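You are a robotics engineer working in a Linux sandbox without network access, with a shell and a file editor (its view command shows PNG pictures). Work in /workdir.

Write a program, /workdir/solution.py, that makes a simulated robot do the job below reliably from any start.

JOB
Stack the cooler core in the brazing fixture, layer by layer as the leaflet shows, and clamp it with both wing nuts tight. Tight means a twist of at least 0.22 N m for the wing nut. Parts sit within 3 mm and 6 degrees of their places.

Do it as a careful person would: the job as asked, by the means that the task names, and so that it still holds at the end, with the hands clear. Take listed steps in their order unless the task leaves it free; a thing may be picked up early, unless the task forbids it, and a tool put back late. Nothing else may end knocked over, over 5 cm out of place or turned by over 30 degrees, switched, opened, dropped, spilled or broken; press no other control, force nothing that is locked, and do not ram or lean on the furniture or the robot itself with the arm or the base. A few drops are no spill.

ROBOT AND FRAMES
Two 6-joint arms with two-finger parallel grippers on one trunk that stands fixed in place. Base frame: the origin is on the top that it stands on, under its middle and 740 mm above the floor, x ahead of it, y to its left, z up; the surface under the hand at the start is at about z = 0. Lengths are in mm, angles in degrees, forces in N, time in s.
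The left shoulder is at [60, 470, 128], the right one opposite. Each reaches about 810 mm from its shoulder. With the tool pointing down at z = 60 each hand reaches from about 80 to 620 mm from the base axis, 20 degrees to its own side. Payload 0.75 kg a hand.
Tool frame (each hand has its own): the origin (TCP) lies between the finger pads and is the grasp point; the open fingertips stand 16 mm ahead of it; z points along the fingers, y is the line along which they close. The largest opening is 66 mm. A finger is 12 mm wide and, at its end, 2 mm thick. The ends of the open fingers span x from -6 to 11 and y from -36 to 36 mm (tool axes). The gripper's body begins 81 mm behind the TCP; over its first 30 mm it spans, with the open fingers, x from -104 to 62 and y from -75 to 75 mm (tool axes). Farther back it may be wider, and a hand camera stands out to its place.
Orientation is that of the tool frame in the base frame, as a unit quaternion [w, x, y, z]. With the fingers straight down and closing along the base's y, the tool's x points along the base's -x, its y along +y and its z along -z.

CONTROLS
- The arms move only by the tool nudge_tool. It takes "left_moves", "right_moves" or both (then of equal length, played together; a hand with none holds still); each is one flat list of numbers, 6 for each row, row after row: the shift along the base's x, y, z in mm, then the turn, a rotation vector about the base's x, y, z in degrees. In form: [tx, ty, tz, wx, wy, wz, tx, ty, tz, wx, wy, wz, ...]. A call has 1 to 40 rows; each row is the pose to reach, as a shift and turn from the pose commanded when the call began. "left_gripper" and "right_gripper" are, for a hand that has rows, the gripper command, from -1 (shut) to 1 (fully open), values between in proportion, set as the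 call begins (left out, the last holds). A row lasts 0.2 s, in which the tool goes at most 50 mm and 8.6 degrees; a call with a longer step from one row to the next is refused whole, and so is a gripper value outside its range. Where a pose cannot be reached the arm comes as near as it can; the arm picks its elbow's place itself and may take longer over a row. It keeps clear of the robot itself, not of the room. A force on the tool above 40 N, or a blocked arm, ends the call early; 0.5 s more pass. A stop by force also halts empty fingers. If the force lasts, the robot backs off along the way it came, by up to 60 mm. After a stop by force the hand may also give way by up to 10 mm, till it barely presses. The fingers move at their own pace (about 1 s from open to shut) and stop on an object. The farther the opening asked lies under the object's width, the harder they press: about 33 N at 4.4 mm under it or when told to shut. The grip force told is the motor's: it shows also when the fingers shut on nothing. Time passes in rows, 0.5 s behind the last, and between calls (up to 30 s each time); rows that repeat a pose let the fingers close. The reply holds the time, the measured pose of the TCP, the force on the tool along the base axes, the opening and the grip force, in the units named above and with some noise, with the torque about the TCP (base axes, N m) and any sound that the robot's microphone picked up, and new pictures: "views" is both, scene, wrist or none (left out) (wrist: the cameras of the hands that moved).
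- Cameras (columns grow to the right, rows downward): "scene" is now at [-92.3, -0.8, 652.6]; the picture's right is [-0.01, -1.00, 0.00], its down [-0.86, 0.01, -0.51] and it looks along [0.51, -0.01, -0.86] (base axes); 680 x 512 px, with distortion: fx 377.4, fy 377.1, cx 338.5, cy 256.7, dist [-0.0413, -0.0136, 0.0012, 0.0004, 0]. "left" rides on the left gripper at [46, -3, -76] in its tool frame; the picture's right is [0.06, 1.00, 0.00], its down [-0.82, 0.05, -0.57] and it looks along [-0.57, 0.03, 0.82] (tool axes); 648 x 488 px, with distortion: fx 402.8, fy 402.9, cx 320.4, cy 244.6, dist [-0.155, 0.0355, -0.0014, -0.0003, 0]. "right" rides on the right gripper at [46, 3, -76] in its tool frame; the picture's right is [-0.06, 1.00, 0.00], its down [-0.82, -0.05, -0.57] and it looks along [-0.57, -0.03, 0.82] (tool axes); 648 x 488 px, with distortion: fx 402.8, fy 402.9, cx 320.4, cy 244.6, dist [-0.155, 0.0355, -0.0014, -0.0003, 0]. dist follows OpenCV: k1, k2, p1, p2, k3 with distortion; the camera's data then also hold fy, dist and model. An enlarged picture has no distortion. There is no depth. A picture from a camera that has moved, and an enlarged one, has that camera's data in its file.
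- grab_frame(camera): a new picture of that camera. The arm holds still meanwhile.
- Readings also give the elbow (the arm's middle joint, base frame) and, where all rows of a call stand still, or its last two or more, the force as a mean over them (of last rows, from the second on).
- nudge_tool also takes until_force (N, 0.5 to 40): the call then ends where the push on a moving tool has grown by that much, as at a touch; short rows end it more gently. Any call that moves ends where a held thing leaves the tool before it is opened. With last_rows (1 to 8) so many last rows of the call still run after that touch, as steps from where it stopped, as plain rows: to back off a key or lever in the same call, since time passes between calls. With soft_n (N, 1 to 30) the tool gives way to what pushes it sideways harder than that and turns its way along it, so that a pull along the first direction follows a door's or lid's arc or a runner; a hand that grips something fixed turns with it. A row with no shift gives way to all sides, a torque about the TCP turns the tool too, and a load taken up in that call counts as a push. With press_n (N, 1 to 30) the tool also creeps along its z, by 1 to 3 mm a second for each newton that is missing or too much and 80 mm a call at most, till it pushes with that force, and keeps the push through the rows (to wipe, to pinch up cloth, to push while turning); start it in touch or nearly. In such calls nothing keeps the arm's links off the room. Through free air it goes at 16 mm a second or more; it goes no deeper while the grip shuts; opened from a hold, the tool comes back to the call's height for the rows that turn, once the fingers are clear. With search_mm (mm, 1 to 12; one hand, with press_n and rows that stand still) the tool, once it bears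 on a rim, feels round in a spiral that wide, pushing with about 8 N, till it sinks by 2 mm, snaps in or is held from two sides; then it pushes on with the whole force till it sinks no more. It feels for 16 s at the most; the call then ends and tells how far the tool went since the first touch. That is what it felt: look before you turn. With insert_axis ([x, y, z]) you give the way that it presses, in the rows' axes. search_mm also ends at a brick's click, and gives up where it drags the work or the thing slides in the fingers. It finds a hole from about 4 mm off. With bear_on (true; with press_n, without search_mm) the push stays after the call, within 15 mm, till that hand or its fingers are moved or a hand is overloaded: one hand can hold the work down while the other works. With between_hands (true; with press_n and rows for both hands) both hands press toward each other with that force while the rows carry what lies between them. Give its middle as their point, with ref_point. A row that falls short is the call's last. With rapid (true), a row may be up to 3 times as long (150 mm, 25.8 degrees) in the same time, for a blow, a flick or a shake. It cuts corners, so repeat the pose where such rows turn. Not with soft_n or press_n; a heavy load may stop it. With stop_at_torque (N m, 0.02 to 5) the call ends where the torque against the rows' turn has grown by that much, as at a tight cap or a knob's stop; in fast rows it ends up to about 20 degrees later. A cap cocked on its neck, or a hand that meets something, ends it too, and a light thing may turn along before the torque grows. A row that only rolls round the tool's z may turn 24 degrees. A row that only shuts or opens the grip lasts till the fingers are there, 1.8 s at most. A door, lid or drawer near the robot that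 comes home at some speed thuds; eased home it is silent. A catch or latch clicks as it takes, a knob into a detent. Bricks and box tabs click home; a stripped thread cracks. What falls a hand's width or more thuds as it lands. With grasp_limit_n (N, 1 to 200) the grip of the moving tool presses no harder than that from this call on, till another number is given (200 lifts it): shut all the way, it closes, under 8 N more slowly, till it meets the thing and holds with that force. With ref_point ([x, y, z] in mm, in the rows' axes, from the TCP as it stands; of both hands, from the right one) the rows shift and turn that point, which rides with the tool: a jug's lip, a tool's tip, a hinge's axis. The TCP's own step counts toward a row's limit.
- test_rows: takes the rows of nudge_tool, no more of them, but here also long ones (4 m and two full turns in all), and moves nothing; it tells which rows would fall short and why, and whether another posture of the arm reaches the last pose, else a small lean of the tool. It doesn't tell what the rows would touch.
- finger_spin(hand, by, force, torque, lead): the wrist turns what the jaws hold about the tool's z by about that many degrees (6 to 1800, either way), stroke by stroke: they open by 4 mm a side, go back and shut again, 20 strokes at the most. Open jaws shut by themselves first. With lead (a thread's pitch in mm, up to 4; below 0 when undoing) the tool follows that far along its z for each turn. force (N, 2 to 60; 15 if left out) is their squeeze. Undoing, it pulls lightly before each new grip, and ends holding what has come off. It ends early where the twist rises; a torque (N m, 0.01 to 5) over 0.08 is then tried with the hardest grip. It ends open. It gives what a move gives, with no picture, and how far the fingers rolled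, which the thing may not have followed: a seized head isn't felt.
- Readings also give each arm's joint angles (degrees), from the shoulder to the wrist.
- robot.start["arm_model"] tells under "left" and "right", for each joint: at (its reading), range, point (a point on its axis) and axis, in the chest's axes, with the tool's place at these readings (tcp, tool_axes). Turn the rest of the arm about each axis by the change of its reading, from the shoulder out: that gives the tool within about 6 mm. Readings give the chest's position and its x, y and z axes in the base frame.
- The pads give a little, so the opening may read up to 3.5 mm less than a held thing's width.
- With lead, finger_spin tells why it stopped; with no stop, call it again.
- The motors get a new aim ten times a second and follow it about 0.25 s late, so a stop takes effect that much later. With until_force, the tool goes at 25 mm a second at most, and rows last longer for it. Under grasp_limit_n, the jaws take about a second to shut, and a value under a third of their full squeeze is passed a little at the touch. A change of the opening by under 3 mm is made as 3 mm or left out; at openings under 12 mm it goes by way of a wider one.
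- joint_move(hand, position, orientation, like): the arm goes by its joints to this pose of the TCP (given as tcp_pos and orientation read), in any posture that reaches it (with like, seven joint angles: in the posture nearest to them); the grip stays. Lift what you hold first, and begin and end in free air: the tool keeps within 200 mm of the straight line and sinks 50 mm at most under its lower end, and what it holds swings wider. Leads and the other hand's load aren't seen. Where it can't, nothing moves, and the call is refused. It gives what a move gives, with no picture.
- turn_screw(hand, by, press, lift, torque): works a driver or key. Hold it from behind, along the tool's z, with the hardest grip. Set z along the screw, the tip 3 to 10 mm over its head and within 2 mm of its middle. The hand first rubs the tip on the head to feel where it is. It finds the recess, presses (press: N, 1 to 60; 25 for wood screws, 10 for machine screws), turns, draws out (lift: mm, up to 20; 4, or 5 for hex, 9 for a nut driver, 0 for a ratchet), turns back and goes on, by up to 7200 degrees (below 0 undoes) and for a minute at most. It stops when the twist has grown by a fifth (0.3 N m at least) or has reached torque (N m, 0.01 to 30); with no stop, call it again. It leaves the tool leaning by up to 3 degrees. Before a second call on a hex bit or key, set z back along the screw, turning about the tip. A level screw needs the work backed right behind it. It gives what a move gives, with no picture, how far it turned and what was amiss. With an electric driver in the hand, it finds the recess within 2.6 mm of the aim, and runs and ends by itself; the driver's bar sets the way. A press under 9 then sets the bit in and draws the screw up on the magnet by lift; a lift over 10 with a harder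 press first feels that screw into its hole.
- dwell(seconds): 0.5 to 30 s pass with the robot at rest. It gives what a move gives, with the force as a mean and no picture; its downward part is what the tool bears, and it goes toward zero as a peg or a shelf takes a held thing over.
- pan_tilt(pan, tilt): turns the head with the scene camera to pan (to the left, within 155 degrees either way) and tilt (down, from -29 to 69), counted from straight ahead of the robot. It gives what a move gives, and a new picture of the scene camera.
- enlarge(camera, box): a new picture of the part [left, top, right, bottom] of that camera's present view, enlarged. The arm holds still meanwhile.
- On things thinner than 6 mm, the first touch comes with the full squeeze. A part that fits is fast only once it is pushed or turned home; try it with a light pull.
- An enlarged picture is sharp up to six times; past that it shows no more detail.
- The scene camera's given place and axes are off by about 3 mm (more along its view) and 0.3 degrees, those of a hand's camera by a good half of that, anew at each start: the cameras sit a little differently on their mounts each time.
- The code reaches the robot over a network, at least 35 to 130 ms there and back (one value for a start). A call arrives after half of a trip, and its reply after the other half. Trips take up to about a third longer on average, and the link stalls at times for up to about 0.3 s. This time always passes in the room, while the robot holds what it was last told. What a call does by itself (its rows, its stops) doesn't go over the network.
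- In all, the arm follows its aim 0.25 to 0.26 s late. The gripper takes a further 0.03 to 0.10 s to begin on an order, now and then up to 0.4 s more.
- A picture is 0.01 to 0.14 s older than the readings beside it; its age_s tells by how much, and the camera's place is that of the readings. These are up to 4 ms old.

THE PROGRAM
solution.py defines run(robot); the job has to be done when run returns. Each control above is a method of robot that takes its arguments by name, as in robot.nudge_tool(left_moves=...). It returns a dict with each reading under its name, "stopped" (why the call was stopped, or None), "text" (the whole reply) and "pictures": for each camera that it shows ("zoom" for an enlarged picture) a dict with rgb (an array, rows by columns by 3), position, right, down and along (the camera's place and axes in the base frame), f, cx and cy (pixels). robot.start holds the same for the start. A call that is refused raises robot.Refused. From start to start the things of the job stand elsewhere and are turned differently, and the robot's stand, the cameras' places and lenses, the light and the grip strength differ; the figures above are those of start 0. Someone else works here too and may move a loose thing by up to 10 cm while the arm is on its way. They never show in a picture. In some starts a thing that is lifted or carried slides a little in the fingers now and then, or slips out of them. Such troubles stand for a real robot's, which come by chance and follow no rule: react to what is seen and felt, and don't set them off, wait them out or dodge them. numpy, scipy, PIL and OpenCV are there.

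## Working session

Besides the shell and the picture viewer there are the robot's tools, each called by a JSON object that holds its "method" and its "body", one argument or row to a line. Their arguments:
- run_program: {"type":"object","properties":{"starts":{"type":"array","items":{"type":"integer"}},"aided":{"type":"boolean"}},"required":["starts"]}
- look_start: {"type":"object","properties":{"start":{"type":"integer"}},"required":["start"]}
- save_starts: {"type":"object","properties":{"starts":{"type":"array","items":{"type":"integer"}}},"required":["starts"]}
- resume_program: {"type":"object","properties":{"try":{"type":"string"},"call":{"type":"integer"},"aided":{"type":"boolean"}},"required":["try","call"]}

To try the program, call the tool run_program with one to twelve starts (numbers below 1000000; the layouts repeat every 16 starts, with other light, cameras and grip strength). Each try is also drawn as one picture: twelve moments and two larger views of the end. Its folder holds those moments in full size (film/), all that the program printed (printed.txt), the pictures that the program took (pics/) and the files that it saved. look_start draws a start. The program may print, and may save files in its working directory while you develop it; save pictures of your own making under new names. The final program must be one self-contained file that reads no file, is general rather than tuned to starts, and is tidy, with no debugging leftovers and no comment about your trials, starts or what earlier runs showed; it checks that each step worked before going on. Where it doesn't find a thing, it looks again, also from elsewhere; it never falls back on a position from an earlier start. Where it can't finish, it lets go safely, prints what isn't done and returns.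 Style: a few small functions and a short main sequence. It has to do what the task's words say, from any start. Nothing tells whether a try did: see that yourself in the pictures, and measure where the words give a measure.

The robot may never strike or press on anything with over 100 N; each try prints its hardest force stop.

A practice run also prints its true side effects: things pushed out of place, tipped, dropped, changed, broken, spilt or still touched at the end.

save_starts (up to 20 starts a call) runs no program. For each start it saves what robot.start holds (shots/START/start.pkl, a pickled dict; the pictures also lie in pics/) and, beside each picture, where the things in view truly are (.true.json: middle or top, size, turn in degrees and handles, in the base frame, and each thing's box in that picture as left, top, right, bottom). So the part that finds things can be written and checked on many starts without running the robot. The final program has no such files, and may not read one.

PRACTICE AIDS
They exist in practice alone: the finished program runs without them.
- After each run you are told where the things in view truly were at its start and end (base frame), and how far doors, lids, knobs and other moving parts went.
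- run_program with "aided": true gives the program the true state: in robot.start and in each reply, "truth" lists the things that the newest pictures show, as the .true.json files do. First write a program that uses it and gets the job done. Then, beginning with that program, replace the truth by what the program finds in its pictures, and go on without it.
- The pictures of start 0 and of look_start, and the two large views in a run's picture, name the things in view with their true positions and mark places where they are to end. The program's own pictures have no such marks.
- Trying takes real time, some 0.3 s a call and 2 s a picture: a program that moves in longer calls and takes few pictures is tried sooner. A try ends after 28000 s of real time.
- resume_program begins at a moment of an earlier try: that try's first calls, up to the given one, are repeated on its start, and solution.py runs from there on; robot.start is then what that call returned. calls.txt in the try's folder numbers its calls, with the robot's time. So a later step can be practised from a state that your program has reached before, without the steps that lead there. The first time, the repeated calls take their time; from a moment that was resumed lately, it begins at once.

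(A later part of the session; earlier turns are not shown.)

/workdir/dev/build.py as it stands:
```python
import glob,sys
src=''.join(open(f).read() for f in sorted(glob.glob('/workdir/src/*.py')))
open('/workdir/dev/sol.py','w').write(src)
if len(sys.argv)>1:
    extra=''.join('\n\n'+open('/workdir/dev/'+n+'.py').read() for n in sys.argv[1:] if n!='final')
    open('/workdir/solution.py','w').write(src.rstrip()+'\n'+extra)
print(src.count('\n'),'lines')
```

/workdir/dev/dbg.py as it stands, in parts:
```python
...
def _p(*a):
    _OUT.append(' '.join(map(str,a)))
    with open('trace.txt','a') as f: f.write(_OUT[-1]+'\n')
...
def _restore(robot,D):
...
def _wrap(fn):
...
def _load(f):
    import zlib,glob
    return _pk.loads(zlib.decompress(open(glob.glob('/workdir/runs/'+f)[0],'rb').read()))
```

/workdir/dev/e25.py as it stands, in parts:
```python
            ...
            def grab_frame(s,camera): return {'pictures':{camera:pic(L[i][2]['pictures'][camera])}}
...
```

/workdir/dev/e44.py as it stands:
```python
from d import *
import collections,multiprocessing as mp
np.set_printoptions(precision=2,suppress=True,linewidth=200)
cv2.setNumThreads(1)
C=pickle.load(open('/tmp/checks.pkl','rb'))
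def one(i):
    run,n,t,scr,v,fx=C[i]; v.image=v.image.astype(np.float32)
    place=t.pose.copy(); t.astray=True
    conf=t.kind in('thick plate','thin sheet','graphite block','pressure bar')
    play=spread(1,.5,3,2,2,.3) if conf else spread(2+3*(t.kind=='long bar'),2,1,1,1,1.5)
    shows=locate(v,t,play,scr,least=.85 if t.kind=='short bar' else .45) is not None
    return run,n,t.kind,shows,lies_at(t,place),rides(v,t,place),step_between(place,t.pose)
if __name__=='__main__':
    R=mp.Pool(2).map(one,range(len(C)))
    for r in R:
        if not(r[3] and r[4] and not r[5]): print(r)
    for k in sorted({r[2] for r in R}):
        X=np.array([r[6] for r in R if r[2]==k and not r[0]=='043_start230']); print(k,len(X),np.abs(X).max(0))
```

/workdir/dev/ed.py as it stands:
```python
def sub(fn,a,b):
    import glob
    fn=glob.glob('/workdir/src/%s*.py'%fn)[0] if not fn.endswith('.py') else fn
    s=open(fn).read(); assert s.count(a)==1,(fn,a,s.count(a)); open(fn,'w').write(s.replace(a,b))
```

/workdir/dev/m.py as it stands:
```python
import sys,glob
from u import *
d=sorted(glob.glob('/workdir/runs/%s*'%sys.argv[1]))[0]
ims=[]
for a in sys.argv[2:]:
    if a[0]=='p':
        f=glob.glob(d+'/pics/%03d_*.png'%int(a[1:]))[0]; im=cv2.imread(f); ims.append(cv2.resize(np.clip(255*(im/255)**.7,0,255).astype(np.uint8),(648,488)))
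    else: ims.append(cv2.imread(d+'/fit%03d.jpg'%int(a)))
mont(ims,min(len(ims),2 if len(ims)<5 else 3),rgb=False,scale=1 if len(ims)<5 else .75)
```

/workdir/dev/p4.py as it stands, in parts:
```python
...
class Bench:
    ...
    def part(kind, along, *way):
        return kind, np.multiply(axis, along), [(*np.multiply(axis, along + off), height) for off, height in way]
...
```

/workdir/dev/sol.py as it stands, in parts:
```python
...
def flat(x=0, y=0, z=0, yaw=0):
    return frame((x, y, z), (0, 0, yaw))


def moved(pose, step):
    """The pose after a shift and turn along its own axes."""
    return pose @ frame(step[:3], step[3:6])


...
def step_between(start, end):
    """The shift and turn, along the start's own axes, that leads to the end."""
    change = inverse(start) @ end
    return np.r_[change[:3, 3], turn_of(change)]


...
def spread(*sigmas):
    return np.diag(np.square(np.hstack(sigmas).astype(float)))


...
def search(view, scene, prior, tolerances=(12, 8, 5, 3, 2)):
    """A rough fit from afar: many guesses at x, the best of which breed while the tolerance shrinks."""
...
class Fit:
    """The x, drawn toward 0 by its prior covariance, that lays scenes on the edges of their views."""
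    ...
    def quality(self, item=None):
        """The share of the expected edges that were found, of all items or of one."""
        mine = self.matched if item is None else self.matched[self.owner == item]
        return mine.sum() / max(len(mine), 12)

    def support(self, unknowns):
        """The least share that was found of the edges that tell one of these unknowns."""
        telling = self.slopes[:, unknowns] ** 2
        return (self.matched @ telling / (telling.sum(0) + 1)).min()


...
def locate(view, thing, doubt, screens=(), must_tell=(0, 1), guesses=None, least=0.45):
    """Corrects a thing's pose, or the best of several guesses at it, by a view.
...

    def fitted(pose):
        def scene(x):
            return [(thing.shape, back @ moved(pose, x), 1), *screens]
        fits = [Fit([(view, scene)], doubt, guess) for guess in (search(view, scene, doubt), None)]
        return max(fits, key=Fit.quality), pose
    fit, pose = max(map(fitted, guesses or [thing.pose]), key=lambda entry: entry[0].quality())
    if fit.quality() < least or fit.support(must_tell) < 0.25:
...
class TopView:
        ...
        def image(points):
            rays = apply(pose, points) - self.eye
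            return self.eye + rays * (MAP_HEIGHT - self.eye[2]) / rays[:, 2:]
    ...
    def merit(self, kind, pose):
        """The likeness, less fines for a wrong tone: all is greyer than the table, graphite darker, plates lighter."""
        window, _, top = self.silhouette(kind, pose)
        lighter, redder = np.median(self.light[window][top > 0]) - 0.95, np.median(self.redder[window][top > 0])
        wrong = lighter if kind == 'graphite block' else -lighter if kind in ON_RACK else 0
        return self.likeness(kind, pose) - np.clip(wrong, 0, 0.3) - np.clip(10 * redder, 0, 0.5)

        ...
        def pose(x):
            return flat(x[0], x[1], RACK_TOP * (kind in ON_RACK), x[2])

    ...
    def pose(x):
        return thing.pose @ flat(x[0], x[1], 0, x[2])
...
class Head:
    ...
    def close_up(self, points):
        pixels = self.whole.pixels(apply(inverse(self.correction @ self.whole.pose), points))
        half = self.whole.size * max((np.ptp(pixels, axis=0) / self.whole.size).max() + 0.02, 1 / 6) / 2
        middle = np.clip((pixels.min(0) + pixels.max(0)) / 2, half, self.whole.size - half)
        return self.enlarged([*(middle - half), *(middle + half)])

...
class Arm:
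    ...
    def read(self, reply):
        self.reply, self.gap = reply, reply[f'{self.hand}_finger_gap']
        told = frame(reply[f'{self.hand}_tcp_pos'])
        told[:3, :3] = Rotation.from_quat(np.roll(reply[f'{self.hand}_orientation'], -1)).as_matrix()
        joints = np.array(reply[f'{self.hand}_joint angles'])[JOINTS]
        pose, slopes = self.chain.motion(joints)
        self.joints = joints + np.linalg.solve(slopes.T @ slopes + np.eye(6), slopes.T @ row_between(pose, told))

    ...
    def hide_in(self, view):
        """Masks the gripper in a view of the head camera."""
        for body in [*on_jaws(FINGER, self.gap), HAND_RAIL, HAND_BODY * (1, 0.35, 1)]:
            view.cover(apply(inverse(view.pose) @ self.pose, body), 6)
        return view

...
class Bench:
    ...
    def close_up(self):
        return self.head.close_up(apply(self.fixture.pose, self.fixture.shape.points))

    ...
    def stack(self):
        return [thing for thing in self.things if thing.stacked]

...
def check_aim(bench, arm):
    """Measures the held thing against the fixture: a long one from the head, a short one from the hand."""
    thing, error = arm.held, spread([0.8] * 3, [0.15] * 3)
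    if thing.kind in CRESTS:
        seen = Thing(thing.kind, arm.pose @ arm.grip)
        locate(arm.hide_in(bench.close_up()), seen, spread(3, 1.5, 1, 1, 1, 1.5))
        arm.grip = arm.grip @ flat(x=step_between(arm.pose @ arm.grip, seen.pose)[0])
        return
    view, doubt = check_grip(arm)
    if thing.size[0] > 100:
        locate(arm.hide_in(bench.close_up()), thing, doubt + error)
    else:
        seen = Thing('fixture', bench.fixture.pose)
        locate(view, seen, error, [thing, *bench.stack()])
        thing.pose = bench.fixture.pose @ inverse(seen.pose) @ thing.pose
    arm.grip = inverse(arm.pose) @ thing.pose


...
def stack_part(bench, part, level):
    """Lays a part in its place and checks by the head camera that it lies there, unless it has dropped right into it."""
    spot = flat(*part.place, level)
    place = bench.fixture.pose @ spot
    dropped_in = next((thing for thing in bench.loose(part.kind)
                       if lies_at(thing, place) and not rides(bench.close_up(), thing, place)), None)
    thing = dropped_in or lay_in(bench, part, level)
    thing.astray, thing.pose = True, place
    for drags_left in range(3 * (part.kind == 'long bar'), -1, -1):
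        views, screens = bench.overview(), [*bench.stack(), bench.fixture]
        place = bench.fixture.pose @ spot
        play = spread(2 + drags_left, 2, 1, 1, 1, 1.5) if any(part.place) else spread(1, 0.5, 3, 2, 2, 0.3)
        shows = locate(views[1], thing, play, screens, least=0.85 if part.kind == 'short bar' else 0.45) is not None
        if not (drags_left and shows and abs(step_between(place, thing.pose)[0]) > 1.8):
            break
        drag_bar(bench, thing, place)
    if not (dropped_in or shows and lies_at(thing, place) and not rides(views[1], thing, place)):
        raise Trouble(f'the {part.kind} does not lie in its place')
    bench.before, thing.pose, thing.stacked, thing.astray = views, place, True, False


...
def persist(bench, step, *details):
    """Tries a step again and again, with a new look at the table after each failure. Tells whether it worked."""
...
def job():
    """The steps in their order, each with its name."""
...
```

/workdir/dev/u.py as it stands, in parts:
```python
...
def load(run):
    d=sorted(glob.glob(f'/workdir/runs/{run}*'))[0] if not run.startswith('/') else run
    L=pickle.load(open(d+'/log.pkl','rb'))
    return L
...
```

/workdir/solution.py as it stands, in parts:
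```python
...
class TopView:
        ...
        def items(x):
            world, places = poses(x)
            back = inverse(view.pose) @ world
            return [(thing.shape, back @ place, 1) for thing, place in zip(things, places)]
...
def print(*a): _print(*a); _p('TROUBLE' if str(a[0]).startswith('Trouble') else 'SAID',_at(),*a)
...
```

```bash
cd /workdir/runs; grep -B22 "TROUBLE @643" 045_start246/trace.txt | cut -c1-140; grep -B14 "TROUBLE @698" 045_start246/trace.txt | cut -c1-140; cd ../dev; cat e11.py; python3 e11.py 045_start246 622 640 | cut -c1-200
```

```text
  fit 95 @589 check_grip/hand thin sheet q 1.00/153 s 0.99 x [-0. -0.  0.  0.  0. -0.]
  fit 96 @590 check_aim/head thin sheet q 0.90/153 s 0.84 x [-0.2 -0.6 -0.1  0.1  0.1  0. ]
  trim z99 [-0.1  0.4 -0.9 -0.1 -0.1  0.1] @592
  lower z39 [ 0.3  0.7 -0.2  0.2  0.1  0.2] @593
  fit 97 @604 stack_part/head thin sheet q 1.00/216 s 0.99 x [-0.7  0.1  0.3  1.1 -0.3 -0. ]
== short bar @604 t926
 take left short bar [458.5  36.3   0. ] yaw -177 hold [3.  0.  1.9] lean 5 cost 0.4  to [259.4  -6.6  43.9] @604 t926
  fit 98 @608 take_bearings q 0.94/446 s 0.94 x [ 0.4 -0.3 -0.2  0.   0.   0. ]
  lower z32 [ 0.7  1.4 -0.6  0.3  0.2 -0.1] @609
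  fit 99 @610 look_at/hand short bar q 0.96/88 s 0.88 x [0.2 0.1 0.3 0.  0.  0. ]
  top 10.3
  lower z2 [-0.8  0.4 -1.2  0.1  0.2 -0.2] @613
  trim z2 [-0.8  0.4 -1.2  0.1  0.2 -0.2] @613
 took gap 52.8 force 25.5 @614 t947
  fit 100 @620 check_grip/hand short bar q 0.91/114 s 0.86 x [-0.7  0.  -0.2  0.  -0.   0. ]
  trim z100 [ 0.  -0.2 -0.2  0.1 -0.2  0.1] @624
  fit 101 @625 check_grip/hand short bar q 0.95/114 s 0.87 x [-0.   0.  -0.   0.   0.2 -0. ]
  fit 102 @625 check_aim/hand fixture q 0.81/115 s 0.72 x [-0.2  0.2  0.   0.  -0.  -0. ]
  trim z100 [-0.6 -0.1 -1.3  0.3 -0.1  0. ] @629
  lower z42 [ 0.6 -1.6 -1.1 -0.4  0.   0. ] @630
  trim z42 [ 0.3 -0.5 -0.9 -0.2  0.1 -0. ] @633
  fit 103 @643 stack_part/head short bar q 0.70/49 s 0.65 x [ 2.1 -0.7 -0.1  0.2  0.1 -1.2]
TROUBLE @643 t998 Trouble: the short bar does not lie in its place.
  lower z71 [ 0.2 -0.9  2.1  0.1 -0.   0. ] @669
  fit 107 @670 look_at/hand short bar q 0.80/73 s 0.55 x [-0.3 -2.2 -0.   0.  -0.  -0. ]
  top 49.7
  lower z41 [-0.2  0.9  0.4  0.1  0.  -0. ] @672
  trim z42 [-0.2  0.9 -0.   0.1  0.  -0. ] @672
 took gap 51.9 force 26.0 @673 t1058
  fit 108 @678 check_grip/hand short bar q 0.95/106 s 0.95 x [ 9.1  0.2  0.3 -0.   1.7  0.1]
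  trim z100 [ 0.3 -0.2  1.  -0.4 -0.6 -0.1] @683
  fit 109 @684 check_grip/hand short bar q 0.98/106 s 0.97 x [ 0.1  0.1 -0.3 -0.   0.2 -0. ]
  fit 110 @684 check_aim/hand fixture q 0.93/317 s 0.91 x [-0.4  0.4  0.2  0.1 -0.  -0.1]
  trim z101 [-0.3  0.   1.  -0.4 -0.6  0. ] @684
  lower z43 [-0.8  2.3  0.3  0.5  0.1  0.2] @685
  trim z43 [-0.7  2.1 -1.6  0.8  0.1 -0.1] @688
  fit 111 @698 stack_part/head short bar q 0.47/79 s 0.44 x [ 1.7 -0.3 -0.1 -0.2 -0.   0.2]
TROUBLE @698 t1100 Trouble: the short bar does not lie in its place.
from d import *
L=load(sys.argv[1]); a,b=int(sys.argv[2]),int(sys.argv[3])
for i in range(a,min(b+1,len(L))):
    n,k,r,_=L[i]
    for h in('left','right'):
        if h+'_moves' in k:
            R=np.array(k[h+'_moves']).reshape(-1,6)
            print(i,h[0],len(R),'last',R[-1],'| pos',r[h+'_tcp_pos'],'F',r[h+'_wrist_force'],'T',r[h+'_torque'],'gap',r[h+'_finger_gap'],r[h+'_grasp_force'],r['stopped'] or '')
    if n!='nudge_tool': print(i,n,k if n!='joint_move' else '')
622 l 5 last [ 0.42 -0.46 -0.04 -0.2  -0.29  0.06] | pos [261.9, -6.6, 116.3] F [-0.8, 0.9, 0.0] T [0.17, 0.14, -0.01] gap 52.8 26.3 
623 l 5 last [ 0.38 -0.45  0.22 -0.12 -0.09  0.06] | pos [262.4, -7.4, 118.2] F [-1.2, 3.4, -1.2] T [0.12, 0.12, -0.02] gap 52.8 26.4 
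624 l 5 last [ 0.07 -0.33 -0.16  0.05  0.08 -0.08] | pos [262.7, -7.7, 115.7] F [-1.7, 1.7, -0.3] T [0.08, 0.01, 0.0] gap 52.8 26.1 
625 grab_frame {'camera': 'left'}
626 l 5 last [ 0.45  0.04  0.42  0.14 -0.06 -0.04] | pos [263.6, -8.1, 118.4] F [-3.8, 11.2, -4.7] T [-0.16, -0.04, -0.02] gap 52.8 26.2 
627 l 5 last [-0.09  0.16  0.77 -0.11  0.07 -0.09] | pos [263.7, -8.3, 118.7] F [-2.8, 6.6, -2.7] T [-0.14, -0.1, -0.01] gap 52.8 26.7 
628 l 5 last [-0.4   0.45 -0.82  0.16  0.1   0.08] | pos [263.6, -8.2, 118.1] F [2.4, -6.6, 3.4] T [0.12, -0.01, 0.0] gap 52.8 25.6 
629 l 5 last [-0.27  0.23 -0.91  0.07  0.08 -0.04] | pos [262.3, -7.4, 114.7] F [-2.3, 5.5, -3.2] T [-0.19, -0.03, 0.0] gap 52.8 26.6 
630 l 16 last [  0.98  -1.79 -57.08  -0.45   0.02   0.28] | pos [263.5, -8.6, 57.6] F [-0.3, 1.6, -0.5] T [-0.12, -0.08, 0.0] gap 52.8 25.9 
631 l 5 last [ 0.05 -0.06 -0.87  0.03  0.22  0.02] | pos [263.3, -8.2, 57.3] F [3.3, -8.7, 1.6] T [0.07, -0.01, -0.01] gap 52.8 25.7 
632 l 5 last [-0.03  0.   -0.33 -0.05 -0.03 -0.05] | pos [263.3, -8.1, 57.2] F [0.7, -1.8, -1.0] T [0.03, -0.02, -0.02] gap 52.8 25.5 
633 l 5 last [ 0.01  0.07  1.21 -0.06 -0.08 -0.01] | pos [263.2, -7.5, 57.7] F [-3.2, 8.4, -2.6] T [-0.15, -0.11, -0.04] gap 52.8 25.8 
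634 l 5 last [ 0.35 -0.46 -0.91 -0.09  0.03  0.02] | pos [263.7, -8.2, 59.4] F [-5.2, 10.2, -2.2] T [-0.18, -0.11, -0.01] gap 52.8 26.1 
635 l 2 last [0. 0. 0. 0. 0. 0.] | pos [263.9, -8.5, 59.8] F [-3.9, 9.0, -1.5] T [-0.08, -0.06, -0.01] gap 63.8 0.1 
636 l 11 last [ 0.02  0.56 61.33 -0.14 -0.06 -0.31] | pos [264.0, -8.8, 116.3] F [0.0, 0.3, -0.2] T [0.04, 0.1, 0.0] gap 63.8 0.1 
637 l 6 last [-0.18  0.54 22.94  0.1  -0.06 -0.26] | pos [264.3, -8.9, 140.0] F [3.4, -9.0, 2.1] T [0.15, 0.1, 0.02] gap 63.8 0.1 
638 joint_move 
639 l 20 last [ 97.13 405.14 120.68  -1.81  -0.5   57.71] | pos [370.1, 391.6, 268.1] F [7.7, -1.7, 4.2] T [-0.06, -0.24, 0.0] gap 63.8 0.0 
640 l 18 last [-130.91  121.82  -13.97   -0.33   -1.44   32.54] | pos [231.8, 518.0, 261.6] F [3.0, 1.5, 3.8] T [-0.09, 0.23, -0.02] gap 63.8 0.0 
```

```bash
cd /workdir/dev; python3 m.py 045_start246 101 102 103 109 110 111
```

```text
(no output)
```

View /workdir/v.png

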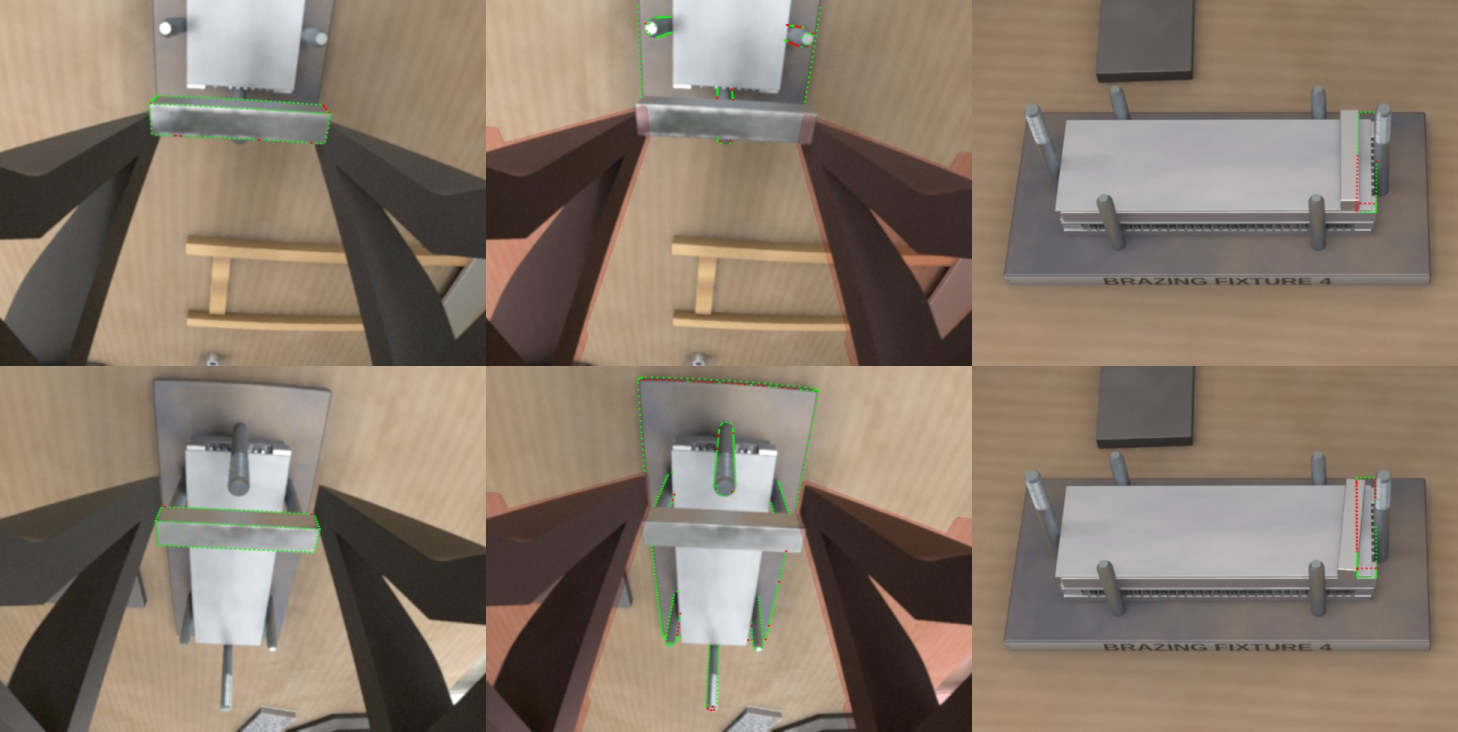

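```bash
cd /workdir/dev; cat > mkreplay.py <<'EOF'
"""mkreplay.py RUN FROM TO HAND: solution.py that repeats calls FROM+1..TO with pictures between"""
import sys
from u import load
run,a,b,hand=sys.argv[1],int(sys.argv[2]),int(sys.argv[3]),sys.argv[4]
L=load(run); box=[k for n,k,r,_ in L[:a] if n=='enlarge'][-1]['box']
calls=[(n,{x:(v.tolist() if hasattr(v,'tolist') else [float(e) for e in v] if isinstance(v,list) else v) for x,v in k.items()}) for n,k,r,_ in L[a+1:b+1] if n in('nudge_tool','joint_move')]
open('/workdir/solution.py','w').write('''from numpy import *
import numpy as np
def run(robot):
    def look():
        robot.enlarge(camera='scene',box=%r); r=robot.grab_frame(camera=%r)
        print([(t['name'],t['centre']) for t in r.get('truth',[]) if 'short bar' in t['name']])
    look()
    for n,k in %r:
        r=getattr(robot,n)(**k); print(r['%s_tcp_pos']); look()
'''%(box,hand,calls,hand))
EOF
python3 mkreplay.py 045_start246 629 636 left; sed -n 628,632p ../runs/045_start246/calls.txt | cut -c1-150
```

```text
628 970.8 s nudge_tool
629 972.4 s nudge_tool
630 976.1 s nudge_tool
631 977.7 s nudge_tool
632 979.3 s nudge_tool
```

{"method": "resume_program", "body": {
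  "try": "045_start246",
  "call": 629,
  "aided": true
}}

```text
start 246: the program ran to its end; ended at 987 s after 23 calls; force stops 0; side effects: none; picture: runs/046_start246/film.png
truly, at the start (base frame, mm): thick side plate middle [510.0, -206.0, 15.0], turned -92.0 degrees; short bar middle [523.0, 34.0, 5.0], turned -99.0 degrees; short bar middle [458.0, 39.0, 5.0], turned -176.0 degrees; wide fin middle [310.0, 337.0, 5.0], turned -78.0 degrees; thin parting sheet middle [425.0, -203.0, 13.0], turned -92.0 degrees; long bar middle [460.0, 278.0, 5.0], turned -87.0 degrees; long bar middle [550.0, 178.0, 5.0], turned 85.0 degrees; narrow fin middle [397.0, 341.0, 5.0], turned -87.0 degrees; thin parting sheet middle [340.0, -200.0, 13.0], turned -92.0 degrees; short bar middle [163.0, 253.0, 5.0], turned 60.0 degrees; short bar middle [169.0, 68.0, 5.0], turned 9.0 degrees; wide fin middle [205.0, 420.0, 5.0], turned 72.0 degrees; thick side plate middle [255.0, -197.0, 15.0], turned -92.0 degrees; graphite block middle [417.0, 121.0, 5.0], turned 2.0 degrees; pressure bar middle [604.0, 197.0, 5.0], turned 92.0 degrees; wing nut middle [248.0, -330.0, 10.0], turned -178.0 degrees
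truly, at the end (base frame, mm): thick side plate middle [510.0, -206.0, 15.0], turned -92.0 degrees; short bar middle [261.0, -6.0, 45.0], turned -89.0 degrees; wide fin middle [260.0, 69.0, 22.0], turned 90.0 degrees; thin parting sheet middle [261.0, 71.0, 39.0], turned -90.0 degrees; long bar middle [238.0, 68.0, 33.0], turned -90.0 degrees; thin parting sheet middle [259.0, 69.0, 28.0], turned 90.0 degrees; short bar middle [262.0, 145.0, 22.0], turned -90.0 degrees; short bar middle [261.0, -6.0, 22.0], turned 90.0 degrees; wide fin middle [205.0, 420.0, 5.0], turned 72.0 degrees; thick side plate middle [261.0, 70.0, 15.0], turned 90.0 degrees; graphite block middle [417.0, 121.0, 5.0], turned 2.0 degrees; pressure bar middle [604.0, 197.0, 5.0], turned 92.0 degrees; wing nut middle [248.0, -330.0, 10.0], turned -178.0 degrees; wing nut middle [627.0, -277.0, 10.0], turned 3.0 degrees; brazing fixture middle [260.0, 70.0, 47.0], turned -90.0 degrees; sheet rest middle [383.0, -201.0, 6.0], turned -92.0 degrees
[('short bar', [523.0, 34.0, 5.0]), ('short bar', [259.0, -5.0, 102.0]), ('short bar', [262.0, 145.0, 22.0]), ('short bar', [261.0, -6.0, 22.0])]
[265.0, -7.9, 58.2]
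[('short bar', [523.0, 34.0, 5.0]), ('short bar', [262.0, -5.0, 49.0]), ('short bar', [262.0, 145.0, 22.0]), ('short bar', [261.0, -6.0, 22.0])]
[264.9, -7.8, 58.1]
[('short bar', [523.0, 34.0, 5.0]), ('short bar', [262.0, -5.0, 49.0]), ('short bar', [262.0, 145.0, 22.0]), ('short bar', [261.0, -6.0, 22.0])]
[264.6, -7.7, 57.9]
[('short bar', [523.0, 34.0, 5.0]), ('short bar', [261.0, -4.0, 49.0]), ('short bar', [262.0, 145.0, 22.0]), ('short bar', [261.0, -6.0, 22.0])]
[263.5, -7.5, 56.8]
[('short bar', [523.0, 34.0, 5.0]), ('short bar', [260.0, -5.0, 48.0]), ('short bar', [262.0, 145.0, 22.0]), ('short bar', [261.0, -6.0, 22.0])]
[263.5, -7.6, 56.8]
[('short bar', [523.0, 34.0, 5.0]), ('short bar', [261.0, -5.0, 48.0]), ('short bar', [262.0, 145.0, 22.0]), ('short bar', [261.0, -6.0, 22.0])]
[263.2, -7.9, 56.9]
[('short bar', [523.0, 34.0, 5.0]), ('short bar', [261.0, -6.0, 45.0]), ('short bar', [262.0, 145.0, 22.0]), ('short bar', [261.0, -6.0, 22.0])]
[264.1, -9.0, 117.7]
[('short bar', [523.0, 34.0, 5.0]), ('short bar', [261.0, -6.0, 45.0]), ('short bar', [262.0, 145.0, 22.0]), ('short bar', [261.0, -6.0, 22.0])]
```

```bash
cd /workdir/dev; grep -n "support(" ../src/*.py dbg.py | cut -c1-170; cat > p21.py <<'EOF'
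from ed import sub
sub('30', '''    def fitted(pose):
        def scene(x):
            return [(thing.shape, back @ moved(pose, x), 1), *screens]
        fits = [Fit([(view, scene)], doubt, guess) for guess in (search(view, scene, doubt), None)]
        return max(fits, key=Fit.quality), pose
''', '''    def merit(fit):
        return fit.quality() + sum(fit.support([unknown]) for unknown in must_tell)

    def fitted(pose):
        def scene(x):
            return [(thing.shape, back @ moved(pose, x), 1), *screens]
        fits = [Fit([(view, scene)], doubt, guess) for guess in (search(view, scene, doubt), None)]
        if thing.kind == 'long bar' and 0 in must_tell:  # its small ends count for little in the search
            rest = max(fits, key=merit).x[1:]
            fits += [Fit([(view, scene)], doubt, np.r_[x, rest]) for x in np.linspace(-2, 2, 11) * np.sqrt(doubt[0, 0])]
        return max(fits, key=merit), pose
''')
sub('70', '''        locate(arm.hide_in(bench.close_up()), thing, doubt + error)
''', '''        lengthwise = spread(2.5 * (thing.kind == 'long bar'), [0] * 5)
        locate(arm.hide_in(bench.close_up()), thing, doubt + error + lengthwise)
''')
sub('70', "play = spread(2 + drags_left, 2, 1, 1, 1, 1.5) if any", "play = spread(5 if part.kind == 'long bar' else 2, 2, 1, 1, 1, 1.5) if any")
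EOF
python3 p21.py; python3 build.py; cat > e49.py <<'EOF'
from d import *
import multiprocessing as mp
np.set_printoptions(precision=1,suppress=True,linewidth=220)
cv2.setNumThreads(1)
C=pickle.load(open('/tmp/long.pkl','rb'))
def one(i):
    run,n,t,scr,v,fx=C[i]; v.image=v.image.astype(np.float32); place=t.pose.copy(); out=[]
    for s in (0,-4,5):
        t.pose=place@flat(s); ok=locate(v,t,spread(5,2,1,1,1,1.5),scr) is not None; out.append(step_between(place,t.pose)[0] if ok else np.nan)
    return run,n,np.array(out)
if __name__=='__main__':
    for run,n,x in mp.Pool(2).map(one,range(len(C))):
        if not np.abs(x).max()<1.8 or np.ptp(x)>.6: print(run,n,x)
EOF
time python3 e49.py; time python3 e44.py | cut -c1-150
```

```text
../src/30_vision.py:169:    def support(self, unknowns):
../src/30_vision.py:219:    if fit.quality() < least or fit.support(must_tell) < 0.25:
dbg.py:40:    _p('  fit %d @%d %s q %.2f/%d s %.2f x'%(_N[0],len(_LOG)-1,who,self.quality(),len(self.owner),self.support([0,1])),self.x)
1852 lines
045_start243 8 [-4.4 -4.5 -4.9]
045_start250 8 [-4.  -4.  -3.6]
035_start216 8 [2.6 2.6 2.7]
('035_start212', 7, 'narrow fin', True, False, False, array([-0.4 , -8.41,  0.  ,  0.  ,  0.  , -0.5 ]))
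('035_start213', 7, 'narrow fin', True, False, False, array([ 0.  , -9.71,  0.  ,  0.  ,  0.  ,  0.  ]))
('039_start229', 7, 'narrow fin', True, False, False, array([-0.32, -8.74,  0.  ,  0.  ,  0.  ,  0.  ]))
('043_start230', 10, 'short bar', False, True, False, array([0., 0., 0., 0., 0., 0.]))
('043_start230', 11, 'wide fin', True, True, np.True_, array([ 1.15,  1.51,  0.  ,  0.  ,  0.  , -0.5 ]))
('043_start230', 13, 'thick plate', True, False, False, array([ 0.43,  0.49,  4.23, -1.44, -3.62,  0.06]))
('043_start230', 14, 'graphite block', True, False, False, array([ 0.82,  0.38,  4.02, -0.23, -3.42,  0.09]))
('043_start230', 15, 'pressure bar', True, False, False, array([ 0.32,  0.54,  4.  ,  0.3 , -3.9 ,  0.11]))
graphite block 28 [0.81 0.51 1.77 1.14 0.48 0.19]
long bar 34 [1.73 1.02 0.44 0.53 0.31 0.51]
narrow fin 35 [0.97 9.71 0.   0.   0.   0.5 ]
pressure bar 28 [1.12 0.36 2.65 3.2  1.24 0.11]
short bar 120 [2.69 1.85 0.26 0.19 0.58 1.38]
thick plate 59 [0.78 0.5  1.97 2.09 0.88 0.18]
thin sheet 62 [0.88 0.37 2.34 1.71 0.82 0.16]
wide fin 60 [2.66 1.14 0.   0.   0.   0.5 ]
real	0m57.864s
user	1m51.321s
sys	0m2.678s

real	1m15.068s
user	2m22.845s
sys	0m4.976s
```

```bash
cd /workdir/runs; for r in 03[59]_* 04[35]_*; do grep "stack_part/head long bar" $r/trace.txt | awk -v r=$r '{gsub(/\[/,"[ "); a[NR]=$3" "$(NF-5)} END{if(NR>2){printf "%s:",r; for(i=1;i<=NR;i++) printf " (%s)",a[i]; print ""}}'; done; cd ../dev; sed -n '/^class Arm/,$p' ../src/50_arm.py
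```

```text
039_start226: (@282 0.5) (@364 -1.9) (@380 -0.1)
039_start227: (@299 -0.5) (@379 -0.5) (@379 -0.4)
039_start229: (@425 -0.1) (@627 -1.9) (@643 0.6) (@659 1.)
043_start226: (@284 -1.7) (@284 -0.) (@359 -1.8) (@376 0.1)
class Arm:
    """One arm with its gripper and camera. Its poses are the true ones, in the head camera's map.

    The errors of its readings are six joint offsets, a shift of its foot and six of the camera's mount.
    A joint rests anywhere between two lags behind its aim, and moves only once the aim has passed one.
    """

    def __init__(self, robot, hand):
        self.robot, self.hand, self.side = robot, hand, 1 if hand == 'left' else -1
        self.chain = Chain(robot.start['arm_model'][hand], robot.start['chest position'])
        self.errors, self.doubt, self.lags = np.zeros(15), FIRST_DOUBT, LAGS
        self.held, self.hold, self.grip, self.halted, self.asked, self.tried = None, None, None, False, {}, []
        self.read(robot.start)
        self.aim = self.joints
        self.mount = inverse(self.chain.tool) @ View(robot.start['pictures'][hand]).pose

    def read(self, reply):
        self.reply, self.gap = reply, reply[f'{self.hand}_finger_gap']
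        told = frame(reply[f'{self.hand}_tcp_pos'])
        told[:3, :3] = Rotation.from_quat(np.roll(reply[f'{self.hand}_orientation'], -1)).as_matrix()
        joints = np.array(reply[f'{self.hand}_joint angles'])[JOINTS]
        pose, slopes = self.chain.motion(joints)
        self.joints = joints + np.linalg.solve(slopes.T @ slopes + np.eye(6), slopes.T @ row_between(pose, told))

    def pose_at(self, joints, errors=None):
        errors = self.errors if errors is None else errors
        return frame(errors[6:9]) @ self.chain.pose(joints + errors[:6])

    @property
    def pose(self):
        return self.pose_at(self.joints)

    def joints_for(self, pose, near=None, spare=1):
        """The readings at which the tool truly has that pose; None if it can't, with some degrees to spare."""
        joints = self.chain.solve(frame(-self.errors[6:9]) @ pose, None if near is None else near + self.errors[:6])
        if joints is None:
            return None
        joints -= self.errors[:6]
        if near is None:
            joints[SPIN] = (joints[SPIN] + 180) % 360 - 180
        room = np.minimum(joints - self.chain.limits[:, 0], self.chain.limits[:, 1] - joints)
        return joints if (room > spare).all() else None

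    def need(self, pose, near=None):
        joints = self.joints_for(pose, near)
        if joints is None:
            raise Trouble(f'the {self.hand} arm does not reach {pose[:3, 3].round()}')
        return joints

    # ------------------------------------------------------------ moving

    def sag(self, joints):
        """How far each joint yields to a weight of 1 N on the tool."""
        return -np.degrees(np.degrees(self.chain.motion(joints)[1][2]) / 1000 / STIFFNESS)

    def strain(self, joints, weight):
        """The torque on the shoulder, in N m, from the arm itself and a weight on the tool."""
        own = np.sin(np.radians(joints[SHOULDER] + np.array([11.3, joints[ELBOW]]))) @ (6.8, 4.15)
        return own + weight * np.radians(self.sag(joints)[SHOULDER]) * STIFFNESS[SHOULDER]

    def lags_at(self, joints):
        """How far each joint rests behind its aim after a turn up and down; both grow with the load."""
        carried = self.sag(joints) * (self.held.weight if self.held else 0)
        own = np.outer(np.arange(6) == SHOULDER, (0.04, 0.235)) * self.strain(joints, 0)
        return self.lags + own + carried[:, None]

    def moves(self, aims):
        """A list of joint aims as the robot's rows."""
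        rows = np.array([row_between(self.chain.pose(self.aim), self.chain.pose(aim)) for aim in aims])
        for before, turn in zip(rows[:, 3:], rows[1:, 3:]):
            if np.linalg.norm(turn - before) > 180:
                turn -= 360 * turn / np.linalg.norm(turn)
        return {f'{self.hand}_moves': rows.ravel().tolist()}

    def meets_body(self, poses):
        """Asks whether the robot would stop the arm short of its own body on a way through some poses."""
        key = poses[-1].round(2).tobytes(), self.held is None
        if key not in self.asked:
            if self.held is None and self.gap < FULL_GAP - 3:
                self.set_gap(FULL_GAP)
            aims = [self.joints_for(pose) for pose in poses]
            self.asked[key] = any(aim is None for aim in aims) or 'body' in self.robot.test_rows(
                **self.moves([*np.linspace(self.aim, aims[0], 5)[1:], *aims[1:]]))['text']
        return self.asked[key]

    def send(self, aims, **options):
        """Plays a list of joint aims, one row each. Gives why the robot stopped, or None."""
        for begin in range(0, len(aims), 20):
            part, lag = aims[begin:begin + 20], self.joints - self.aim
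            self.read(self.robot.nudge_tool(**self.moves(part), **options))
            self.aim = part[-1]
            stopped = self.reply['stopped'] or ('it fell short' if 'out of reach' in self.reply['text'] else None)
            if stopped:
                self.aim, self.halted = self.joints - lag, True
            if self.held and ('left the tool' in (stopped or '') or self.gap < self.hold.width / 2):
                lost, self.held = self.held, None
                lost.astray, lost.pose = True, self.pose @ self.grip
                raise Trouble(f'the {lost.kind} slipped out of the {self.hand} hand')
            if stopped:
                return stopped
        return None

    def jump(self, joints):
        """Goes by the joints to an aim that is told outright, so that the aim is known again."""
        pose = self.chain.pose(joints)
        self.read(self.robot.joint_move(
            hand=self.hand, position=pose[:3, 3].tolist(), like=np.insert(joints, 2, 0).tolist(),
            orientation=np.roll(Rotation.from_matrix(pose[:3, :3]).as_quat(), 1).tolist()))
        self.aim, self.halted = joints, False

    def follow(self, path, push=None, **options):
        """Leads the joints along a path of readings with their lags taken up, then slackens the aim against creep.

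        Where the tool may touch something, push is how hard it bears down, in N. Elsewhere, what is
        left of the way tells how the lags have changed.
        """
        turns = np.diff(np.vstack([self.joints, path]), axis=0)
        moving = np.abs(turns).sum(0) > 0.04
        edge = np.arange(6), (turns[-2:].sum(0) < 0).astype(int)
        slack = self.lags_at(path[-1]).mean(1)
        lag, taut = self.joints - self.aim, np.where(moving, self.lags_at(path[-1])[edge], slack)
        taut -= self.sag(path[-1]) * (push or 0)
        shares = np.minimum(np.arange(1, len(path) + 1) / np.ceil(len(path) / 3), 1)
        aims = [joints - lag - (taut - lag) * share for joints, share in zip(path, shares)]
        if stopped := self.send(aims + [aims[-1]] * 3 + [path[-1] - slack], **options):
            raise Trouble(f'the {self.hand} arm was stopped: {stopped}')
        if push is None and not self.halted:
            left, rates = np.clip(self.joints - path[-1], -1, 1) * moving, np.full((6, 2), 0.25)
            rates[edge] = 0.6
            self.lags = np.clip(self.lags + rates * left[:, None], LAGS - 0.5, LAGS + 0.5)

    def line(self, goal, pace):
        """The joints along a straight line to a pose, eased at both ends, with rows of up to pace mm."""
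        start, row = self.pose, row_between(self.pose, goal)
        count = int(np.ceil(1.57 * max(np.linalg.norm(row[:3]) / pace, np.linalg.norm(row[3:]) / 7)))
        path = [self.joints]
        for share in eased(count):
            pose = frame(turn=row[3:] * share) @ start
            pose[:3, 3] = start[:3, 3] + row[:3] * share
            path.append(self.need(pose, path[-1]))
        return path[1:]

    def glide(self, goal, pace=25, **options):
        self.follow(self.line(goal, pace), **options)

    def swing(self, start, end):
        """The joints on the way between two postures, never lower than the line between the tool's heights."""
        ends = self.pose_at(start), self.pose_at(end)
        poses = [self.pose_at(start + (end - start) * share) for share in np.linspace(0, 1, 9)]
        rows = np.array([row_between(a, b) for a, b in zip(poses, poses[1:])])
        size = max(np.linalg.norm(rows[:, :3], axis=1).max() / 40, np.linalg.norm(rows[:, 3:], axis=1).max() / 7)
        path = []
        for share in eased(int(np.ceil(1.57 * 8 * size))):
            joints = start + (end - start) * share
            pose = self.pose_at(joints)
            lack = ends[0][2, 3] * (1 - share) + ends[1][2, 3] * share - pose[2, 3]
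            higher = self.joints_for(raised(pose, lack), joints) if lack > 0.1 else None
            path.append(joints if higher is None else higher)
        return path

    def travel(self, goal, **options):
        self.follow(self.swing(self.joints, self.need(goal)), **options)

    def trim(self, goal, within=0.6, rounds=4, **options):
        """Nudges those joints that bring the fingertips nearest to their goal in spite of their scatter."""
        weights = np.array([1, 1, 0.25, 0.5, 0.5, 1])
        for _ in range(rounds):
            error = row_between(self.pose @ frame(TIP), goal @ frame(TIP)) * weights
            if np.linalg.norm(error) < within:
                break
            slopes = self.chain.motion(self.joints + self.errors[:6])[1]
            slopes[:3] += np.radians(np.cross(slopes[3:].T, self.pose[:3, :3] @ TIP)).T
            slopes *= weights[:, None]
            steps = [np.linalg.lstsq(slopes * moving, error, rcond=None)[0] for moving in product((0, 1), repeat=6)]
            step = min(steps[1:], key=lambda step: np.sum((slopes @ step - error) ** 2)
                       + np.sum((slopes * SCATTER * (np.abs(step) > 1e-6)) ** 2))
            self.follow([self.joints + step], **options)

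    def reach(self, goal, pace=25, **options):
        self.glide(goal, pace, **options)
        self.trim(goal)

    @property
    def spin(self):
        """The last joint's angle, counted the way that a nut is screwed on."""
        return self.joints[SPIN] * self.chain.sense

    def spin_to(self, spin, pace, **options):
        """Waits for the jaws, then turns the last joint alone. Gives why the robot stopped, or None."""
        angle = spin - self.spin
        turns = np.r_[0, 0, np.linspace(0, angle, int(np.ceil(abs(angle) / pace)) + 1), angle]
        return self.send(list(self.aim + np.outer(turns * self.chain.sense, np.arange(6) == SPIN)), **options)

    def set_gap(self, gap, **options):
        self.send([self.aim] * 2, **self.jaws(gap), **options)

    def jaws(self, gap):
        return {f'{self.hand}_gripper': float(np.clip(2 * gap / FULL_GAP - 1, -1, 1))}

    def park(self):
        joints = self.need(pointing_down(230, 520 * self.side, 260))
        if np.abs(joints - self.joints).max() > 8:
            self.follow(self.swing(self.joints, joints))
            self.jump(self.aim)

    def stretch(self, poses):
        """How far the wrist is from the shoulder at a pose."""
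        return np.linalg.norm(poses[..., :3, 3] - 200 * poses[..., :3, 2] - self.chain.pivots[SHOULDER], axis=-1)

    # ------------------------------------------------------------ seeing

    def camera(self, errors=None):
        """The hand camera's pose in the tool's frame."""
        errors = self.errors if errors is None else errors
        return frame(errors[9:12], errors[12:]) @ self.mount

    def picture(self):
        """A picture from the hand with the fingers masked; the readings are renewed from its place."""
        view = View(self.robot.grab_frame(camera=self.hand)['pictures'][self.hand])
        self.joints = self.chain.solve(view.pose @ inverse(self.mount), self.joints)
        for body in on_jaws(FINGER, self.gap) + on_jaws(KNUCKLE, self.gap):
            view.cover(apply(inverse(self.camera()), body), 5)
        view.pose = self.pose @ self.camera()
        return view

    def hide_in(self, view):
        """Masks the gripper in a view of the head camera."""
        for body in [*on_jaws(FINGER, self.gap), HAND_RAIL, HAND_BODY * (1, 0.35, 1)]:
            view.cover(apply(inverse(view.pose) @ self.pose, body), 6)
        return view

    def first_pictures(self):
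        yield self.robot.start['pictures'][self.hand]
        yield self.robot.grab_frame(camera=self.hand)['pictures'][self.hand]

    def find_mount(self, picture):
        """Measures how the camera sits on the gripper from where the fingertips show."""
        fingers = Shape(*on_jaws(FINGER, self.gap))

        def scene(x):
            return [(fingers, inverse(self.camera(np.r_[np.zeros(9), x])), 1)]
        self.errors, self.doubt = np.zeros(15), FIRST_DOUBT.copy()
        view, sight = View(picture), np.r_[self.mount[:3, 2], 0, 0, 0]
        view.open[250:] = 0
        prior = self.doubt[9:, 9:] + np.outer(3 * sight, 3 * sight)
        guess = search(view, scene, prior, (8, 5, 3))
        fit = max((Fit([(view, scene)], prior, guess + shift * sight) for shift in range(-6, 7, 2)), key=Fit.quality)
        if fit.quality() > 0.55:
            self.errors[9:], self.doubt[9:, 9:] = fit.x, fit.covariance + spread([0.15] * 3, [0.02] * 3)
        return fit.quality() > 0.55

    def take_bearings(self, things):
        """Compares a picture with the map and corrects the errors by it. Tells whether they matched."""
        view = self.picture()
        back = inverse(view.pose)
        slopes = np.array([step_between(view.pose, self.pose_at(self.joints, errors) @ self.camera(errors)) / 0.01
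                           for errors in self.errors + np.eye(15) / 100]).T
        prior = slopes @ self.doubt @ slopes.T + spread([0.4] * 3, [0.08] * 3)
        marks = [(t.shape, back @ t.pose, 0 if 'fin' in t.kind else 1) for t in things]

        def scene(x):
            undo = inverse(frame(x[:3], x[3:]))
            return [(shape, undo @ pose, weight) for shape, pose, weight in marks]
        fit = Fit([(view, scene)], prior, search(view, scene, prior))
        if fit.quality() > 0.6:
            gain = self.doubt @ slopes.T @ np.linalg.inv(prior)
            self.errors = self.errors + gain @ fit.x
            self.doubt = self.doubt - gain @ (prior - fit.covariance) @ gain.T
        return fit.quality() > 0.6


def eased(count):
    """Shares of a way, from just past 0 to 1, that begin and end slowly."""
    return (1 - np.cos(np.linspace(0, np.pi, max(count, 1) + 1)[1:])) / 2
```

```bash
cd /workdir/dev; cat > xr.py <<'EOF'
def _exp(robot):
    bench=_restore(robot,_load('045_start243/state_*_441.z'))
    for a in bench.arms: a.read(robot.start)
    bar=min((t for t in bench.stack() if t.kind=='long bar'),key=lambda t:t.pose[0,3]); bar.stacked=False
    k=2+len(bench.stack())
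    for step in list(job())[k:k+1]:
        if not persist(bench,*step[1:]): _p('GAVE UP'); break
    persist(bench,withdraw)
run=_wrap(_exp)
EOF
python3 build.py dbg x0 xr
```

```text
1852 lines
```

{"method": "resume_program", "body": {
  "try": "045_start243",
  "call": 441
}}

```text
start 243: the program ran to its end; ended at 933 s after 19 calls; force stops 0; side effects: none; picture: runs/047_start243/film.png
truly, at the start (base frame, mm): thick side plate middle [535.0, -147.0, 15.0], turned -82.0 degrees; short bar middle [478.0, -330.0, 5.0], turned -129.0 degrees; short bar middle [281.0, -352.0, 5.0], turned -155.0 degrees; wide fin middle [423.0, 132.0, 5.0], turned -98.0 degrees; thin parting sheet middle [451.0, -159.0, 13.0], turned -82.0 degrees; long bar middle [493.0, 300.0, 5.0], turned 95.0 degrees; long bar middle [460.0, 305.0, 5.0], turned -90.0 degrees; narrow fin middle [352.0, 362.0, 5.0], turned 35.0 degrees; thin parting sheet middle [367.0, -172.0, 13.0], turned -82.0 degrees; short bar middle [183.0, -302.0, 5.0], turned -87.0 degrees; short bar middle [381.0, -21.0, 5.0], turned -84.0 degrees; wide fin middle [106.0, 304.0, 5.0], turned 134.0 degrees; thick side plate middle [283.0, -185.0, 15.0], turned -82.0 degrees; graphite block middle [555.0, 159.0, 5.0], turned 88.0 degrees; pressure bar middle [496.0, 70.0, 5.0], turned -90.0 degrees; wing nut middle [361.0, -308.0, 10.0], turned -4.0 degrees
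truly, at the end (base frame, mm): thick side plate middle [535.0, -147.0, 15.0], turned -82.0 degrees; short bar middle [478.0, -330.0, 5.0], turned -129.0 degrees; short bar middle [281.0, -352.0, 5.0], turned -155.0 degrees; wide fin middle [261.0, 69.0, 22.0], turned 90.0 degrees; thin parting sheet middle [451.0, -159.0, 13.0], turned -82.0 degrees; long bar middle [238.0, 71.0, 33.0], turned -90.0 degrees; long bar middle [283.0, 69.0, 33.0], turned 90.0 degrees; narrow fin middle [261.0, 69.0, 33.0], turned -90.0 degrees; thin parting sheet middle [259.0, 69.0, 28.0], turned 90.0 degrees; short bar middle [259.0, -6.0, 22.0], turned -90.0 degrees; short bar middle [260.0, 145.0, 22.0], turned -90.0 degrees; wide fin middle [106.0, 304.0, 5.0], turned 134.0 degrees; thick side plate middle [259.0, 69.0, 15.0], turned 90.0 degrees; graphite block middle [555.0, 159.0, 5.0], turned 88.0 degrees; pressure bar middle [496.0, 70.0, 5.0], turned -90.0 degrees; wing nut middle [361.0, -308.0, 10.0], turned -4.0 degrees
calls 20 real 29 s
```

```bash
cd /workdir/runs; cat 047_start243/trace.txt | cut -c1-130
```

```text
== long bar @0 t896
  fit 1 @3 stack_part/head long bar q 0.95/186 s 0.59 x [ 0.8 -0.2 -0.1  0.3 -0.1  0.2]
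  fit 2 @3 stack_part/head long bar q 0.95/186 s 0.59 x [ 0.8 -0.2 -0.1  0.3 -0.1  0.2]
  fit 3 @3 stack_part/head long bar q 0.99/185 s 0.99 x [-4.9 -0.3  0.   0.3 -0.   0.2]
  fit 4 @3 stack_part/head long bar q 0.99/185 s 0.99 x [-4.9 -0.3  0.   0.3 -0.   0.2]
  fit 5 @3 stack_part/head long bar q 1.00/186 s 0.99 x [-4.4 -0.3  0.1  0.3  0.1  0.3]
  fit 6 @3 stack_part/head long bar q 0.92/185 s 0.20 x [-2.4 -0.3 -0.1  0.3 -0.1  0.2]
  fit 7 @3 stack_part/head long bar q 0.95/186 s 0.59 x [ 0.8 -0.2 -0.1  0.3 -0.1  0.2]
  fit 8 @3 stack_part/head long bar q 0.92/187 s 0.48 x [ 1.6 -0.3 -0.   0.3 -0.1  0.2]
  fit 9 @3 stack_part/head long bar q 0.91/187 s 0.33 x [ 4.1 -0.2 -0.1  0.3 -0.1  0.2]
  fit 10 @3 stack_part/head long bar q 0.90/186 s 0.32 x [ 4.6 -0.2 -0.1  0.3 -0.1  0.2]
  fit 11 @3 stack_part/head long bar q 0.94/184 s 0.53 x [ 0.7 -0.3 -0.1  0.3 -0.1  0.2]
  fit 12 @3 stack_part/head long bar q 0.85/187 s 0.00 x [ 0.  -0.3 -0.1  0.3 -0.1  0.2]
  lower z60 [ 0.6  0.3  0.1  0.1 -0.1 -0.1] @6
  lower z44 [ 0.8 -0.5  0.6 -0.  -0.1 -0. ] @7
  trim z41 [-0.1  0.2  0.4 -0.5  0.4 -0.2] @11
  fit 13 @19 stack_part/head long bar q 0.99/187 s 0.85 x [ 3.4  0.4  0.  -0.2 -0.1 -0. ]
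  fit 14 @19 stack_part/head long bar q 0.91/187 s 0.00 x [ 0.3  0.4  0.1 -0.2 -0.   0. ]
  fit 15 @19 stack_part/head long bar q 0.91/187 s 0.00 x [-0.1  0.4  0.1 -0.2 -0.   0. ]
  fit 16 @19 stack_part/head long bar q 0.91/187 s 0.00 x [-0.1  0.4  0.1 -0.2 -0.   0. ]
  fit 17 @19 stack_part/head long bar q 0.91/187 s 0.00 x [-0.1  0.4  0.1 -0.2 -0.   0. ]
  fit 18 @19 stack_part/head long bar q 0.91/187 s 0.01 x [-0.1  0.4  0.1 -0.2 -0.   0. ]
  fit 19 @19 stack_part/head long bar q 0.91/187 s 0.00 x [-0.1  0.4  0.1 -0.2 -0.   0. ]
  fit 20 @19 stack_part/head long bar q 0.99/187 s 0.85 x [ 3.4  0.4  0.  -0.2 -0.1 -0. ]
  fit 21 @19 stack_part/head long bar q 0.99/187 s 0.99 x [ 4.   0.3  0.2 -0.2  0.1  0.1]
  fit 22 @19 stack_part/head long bar q 0.97/187 s 0.66 x [ 5.1  0.4  0.1 -0.2  0.   0. ]
  fit 23 @19 stack_part/head long bar q 0.93/187 s 0.30 x [ 8.4  0.4  0.1 -0.2 -0.   0. ]
  fit 24 @19 stack_part/head long bar q 0.93/187 s 0.31 x [ 8.5  0.4  0.  -0.2 -0.   0. ]
```

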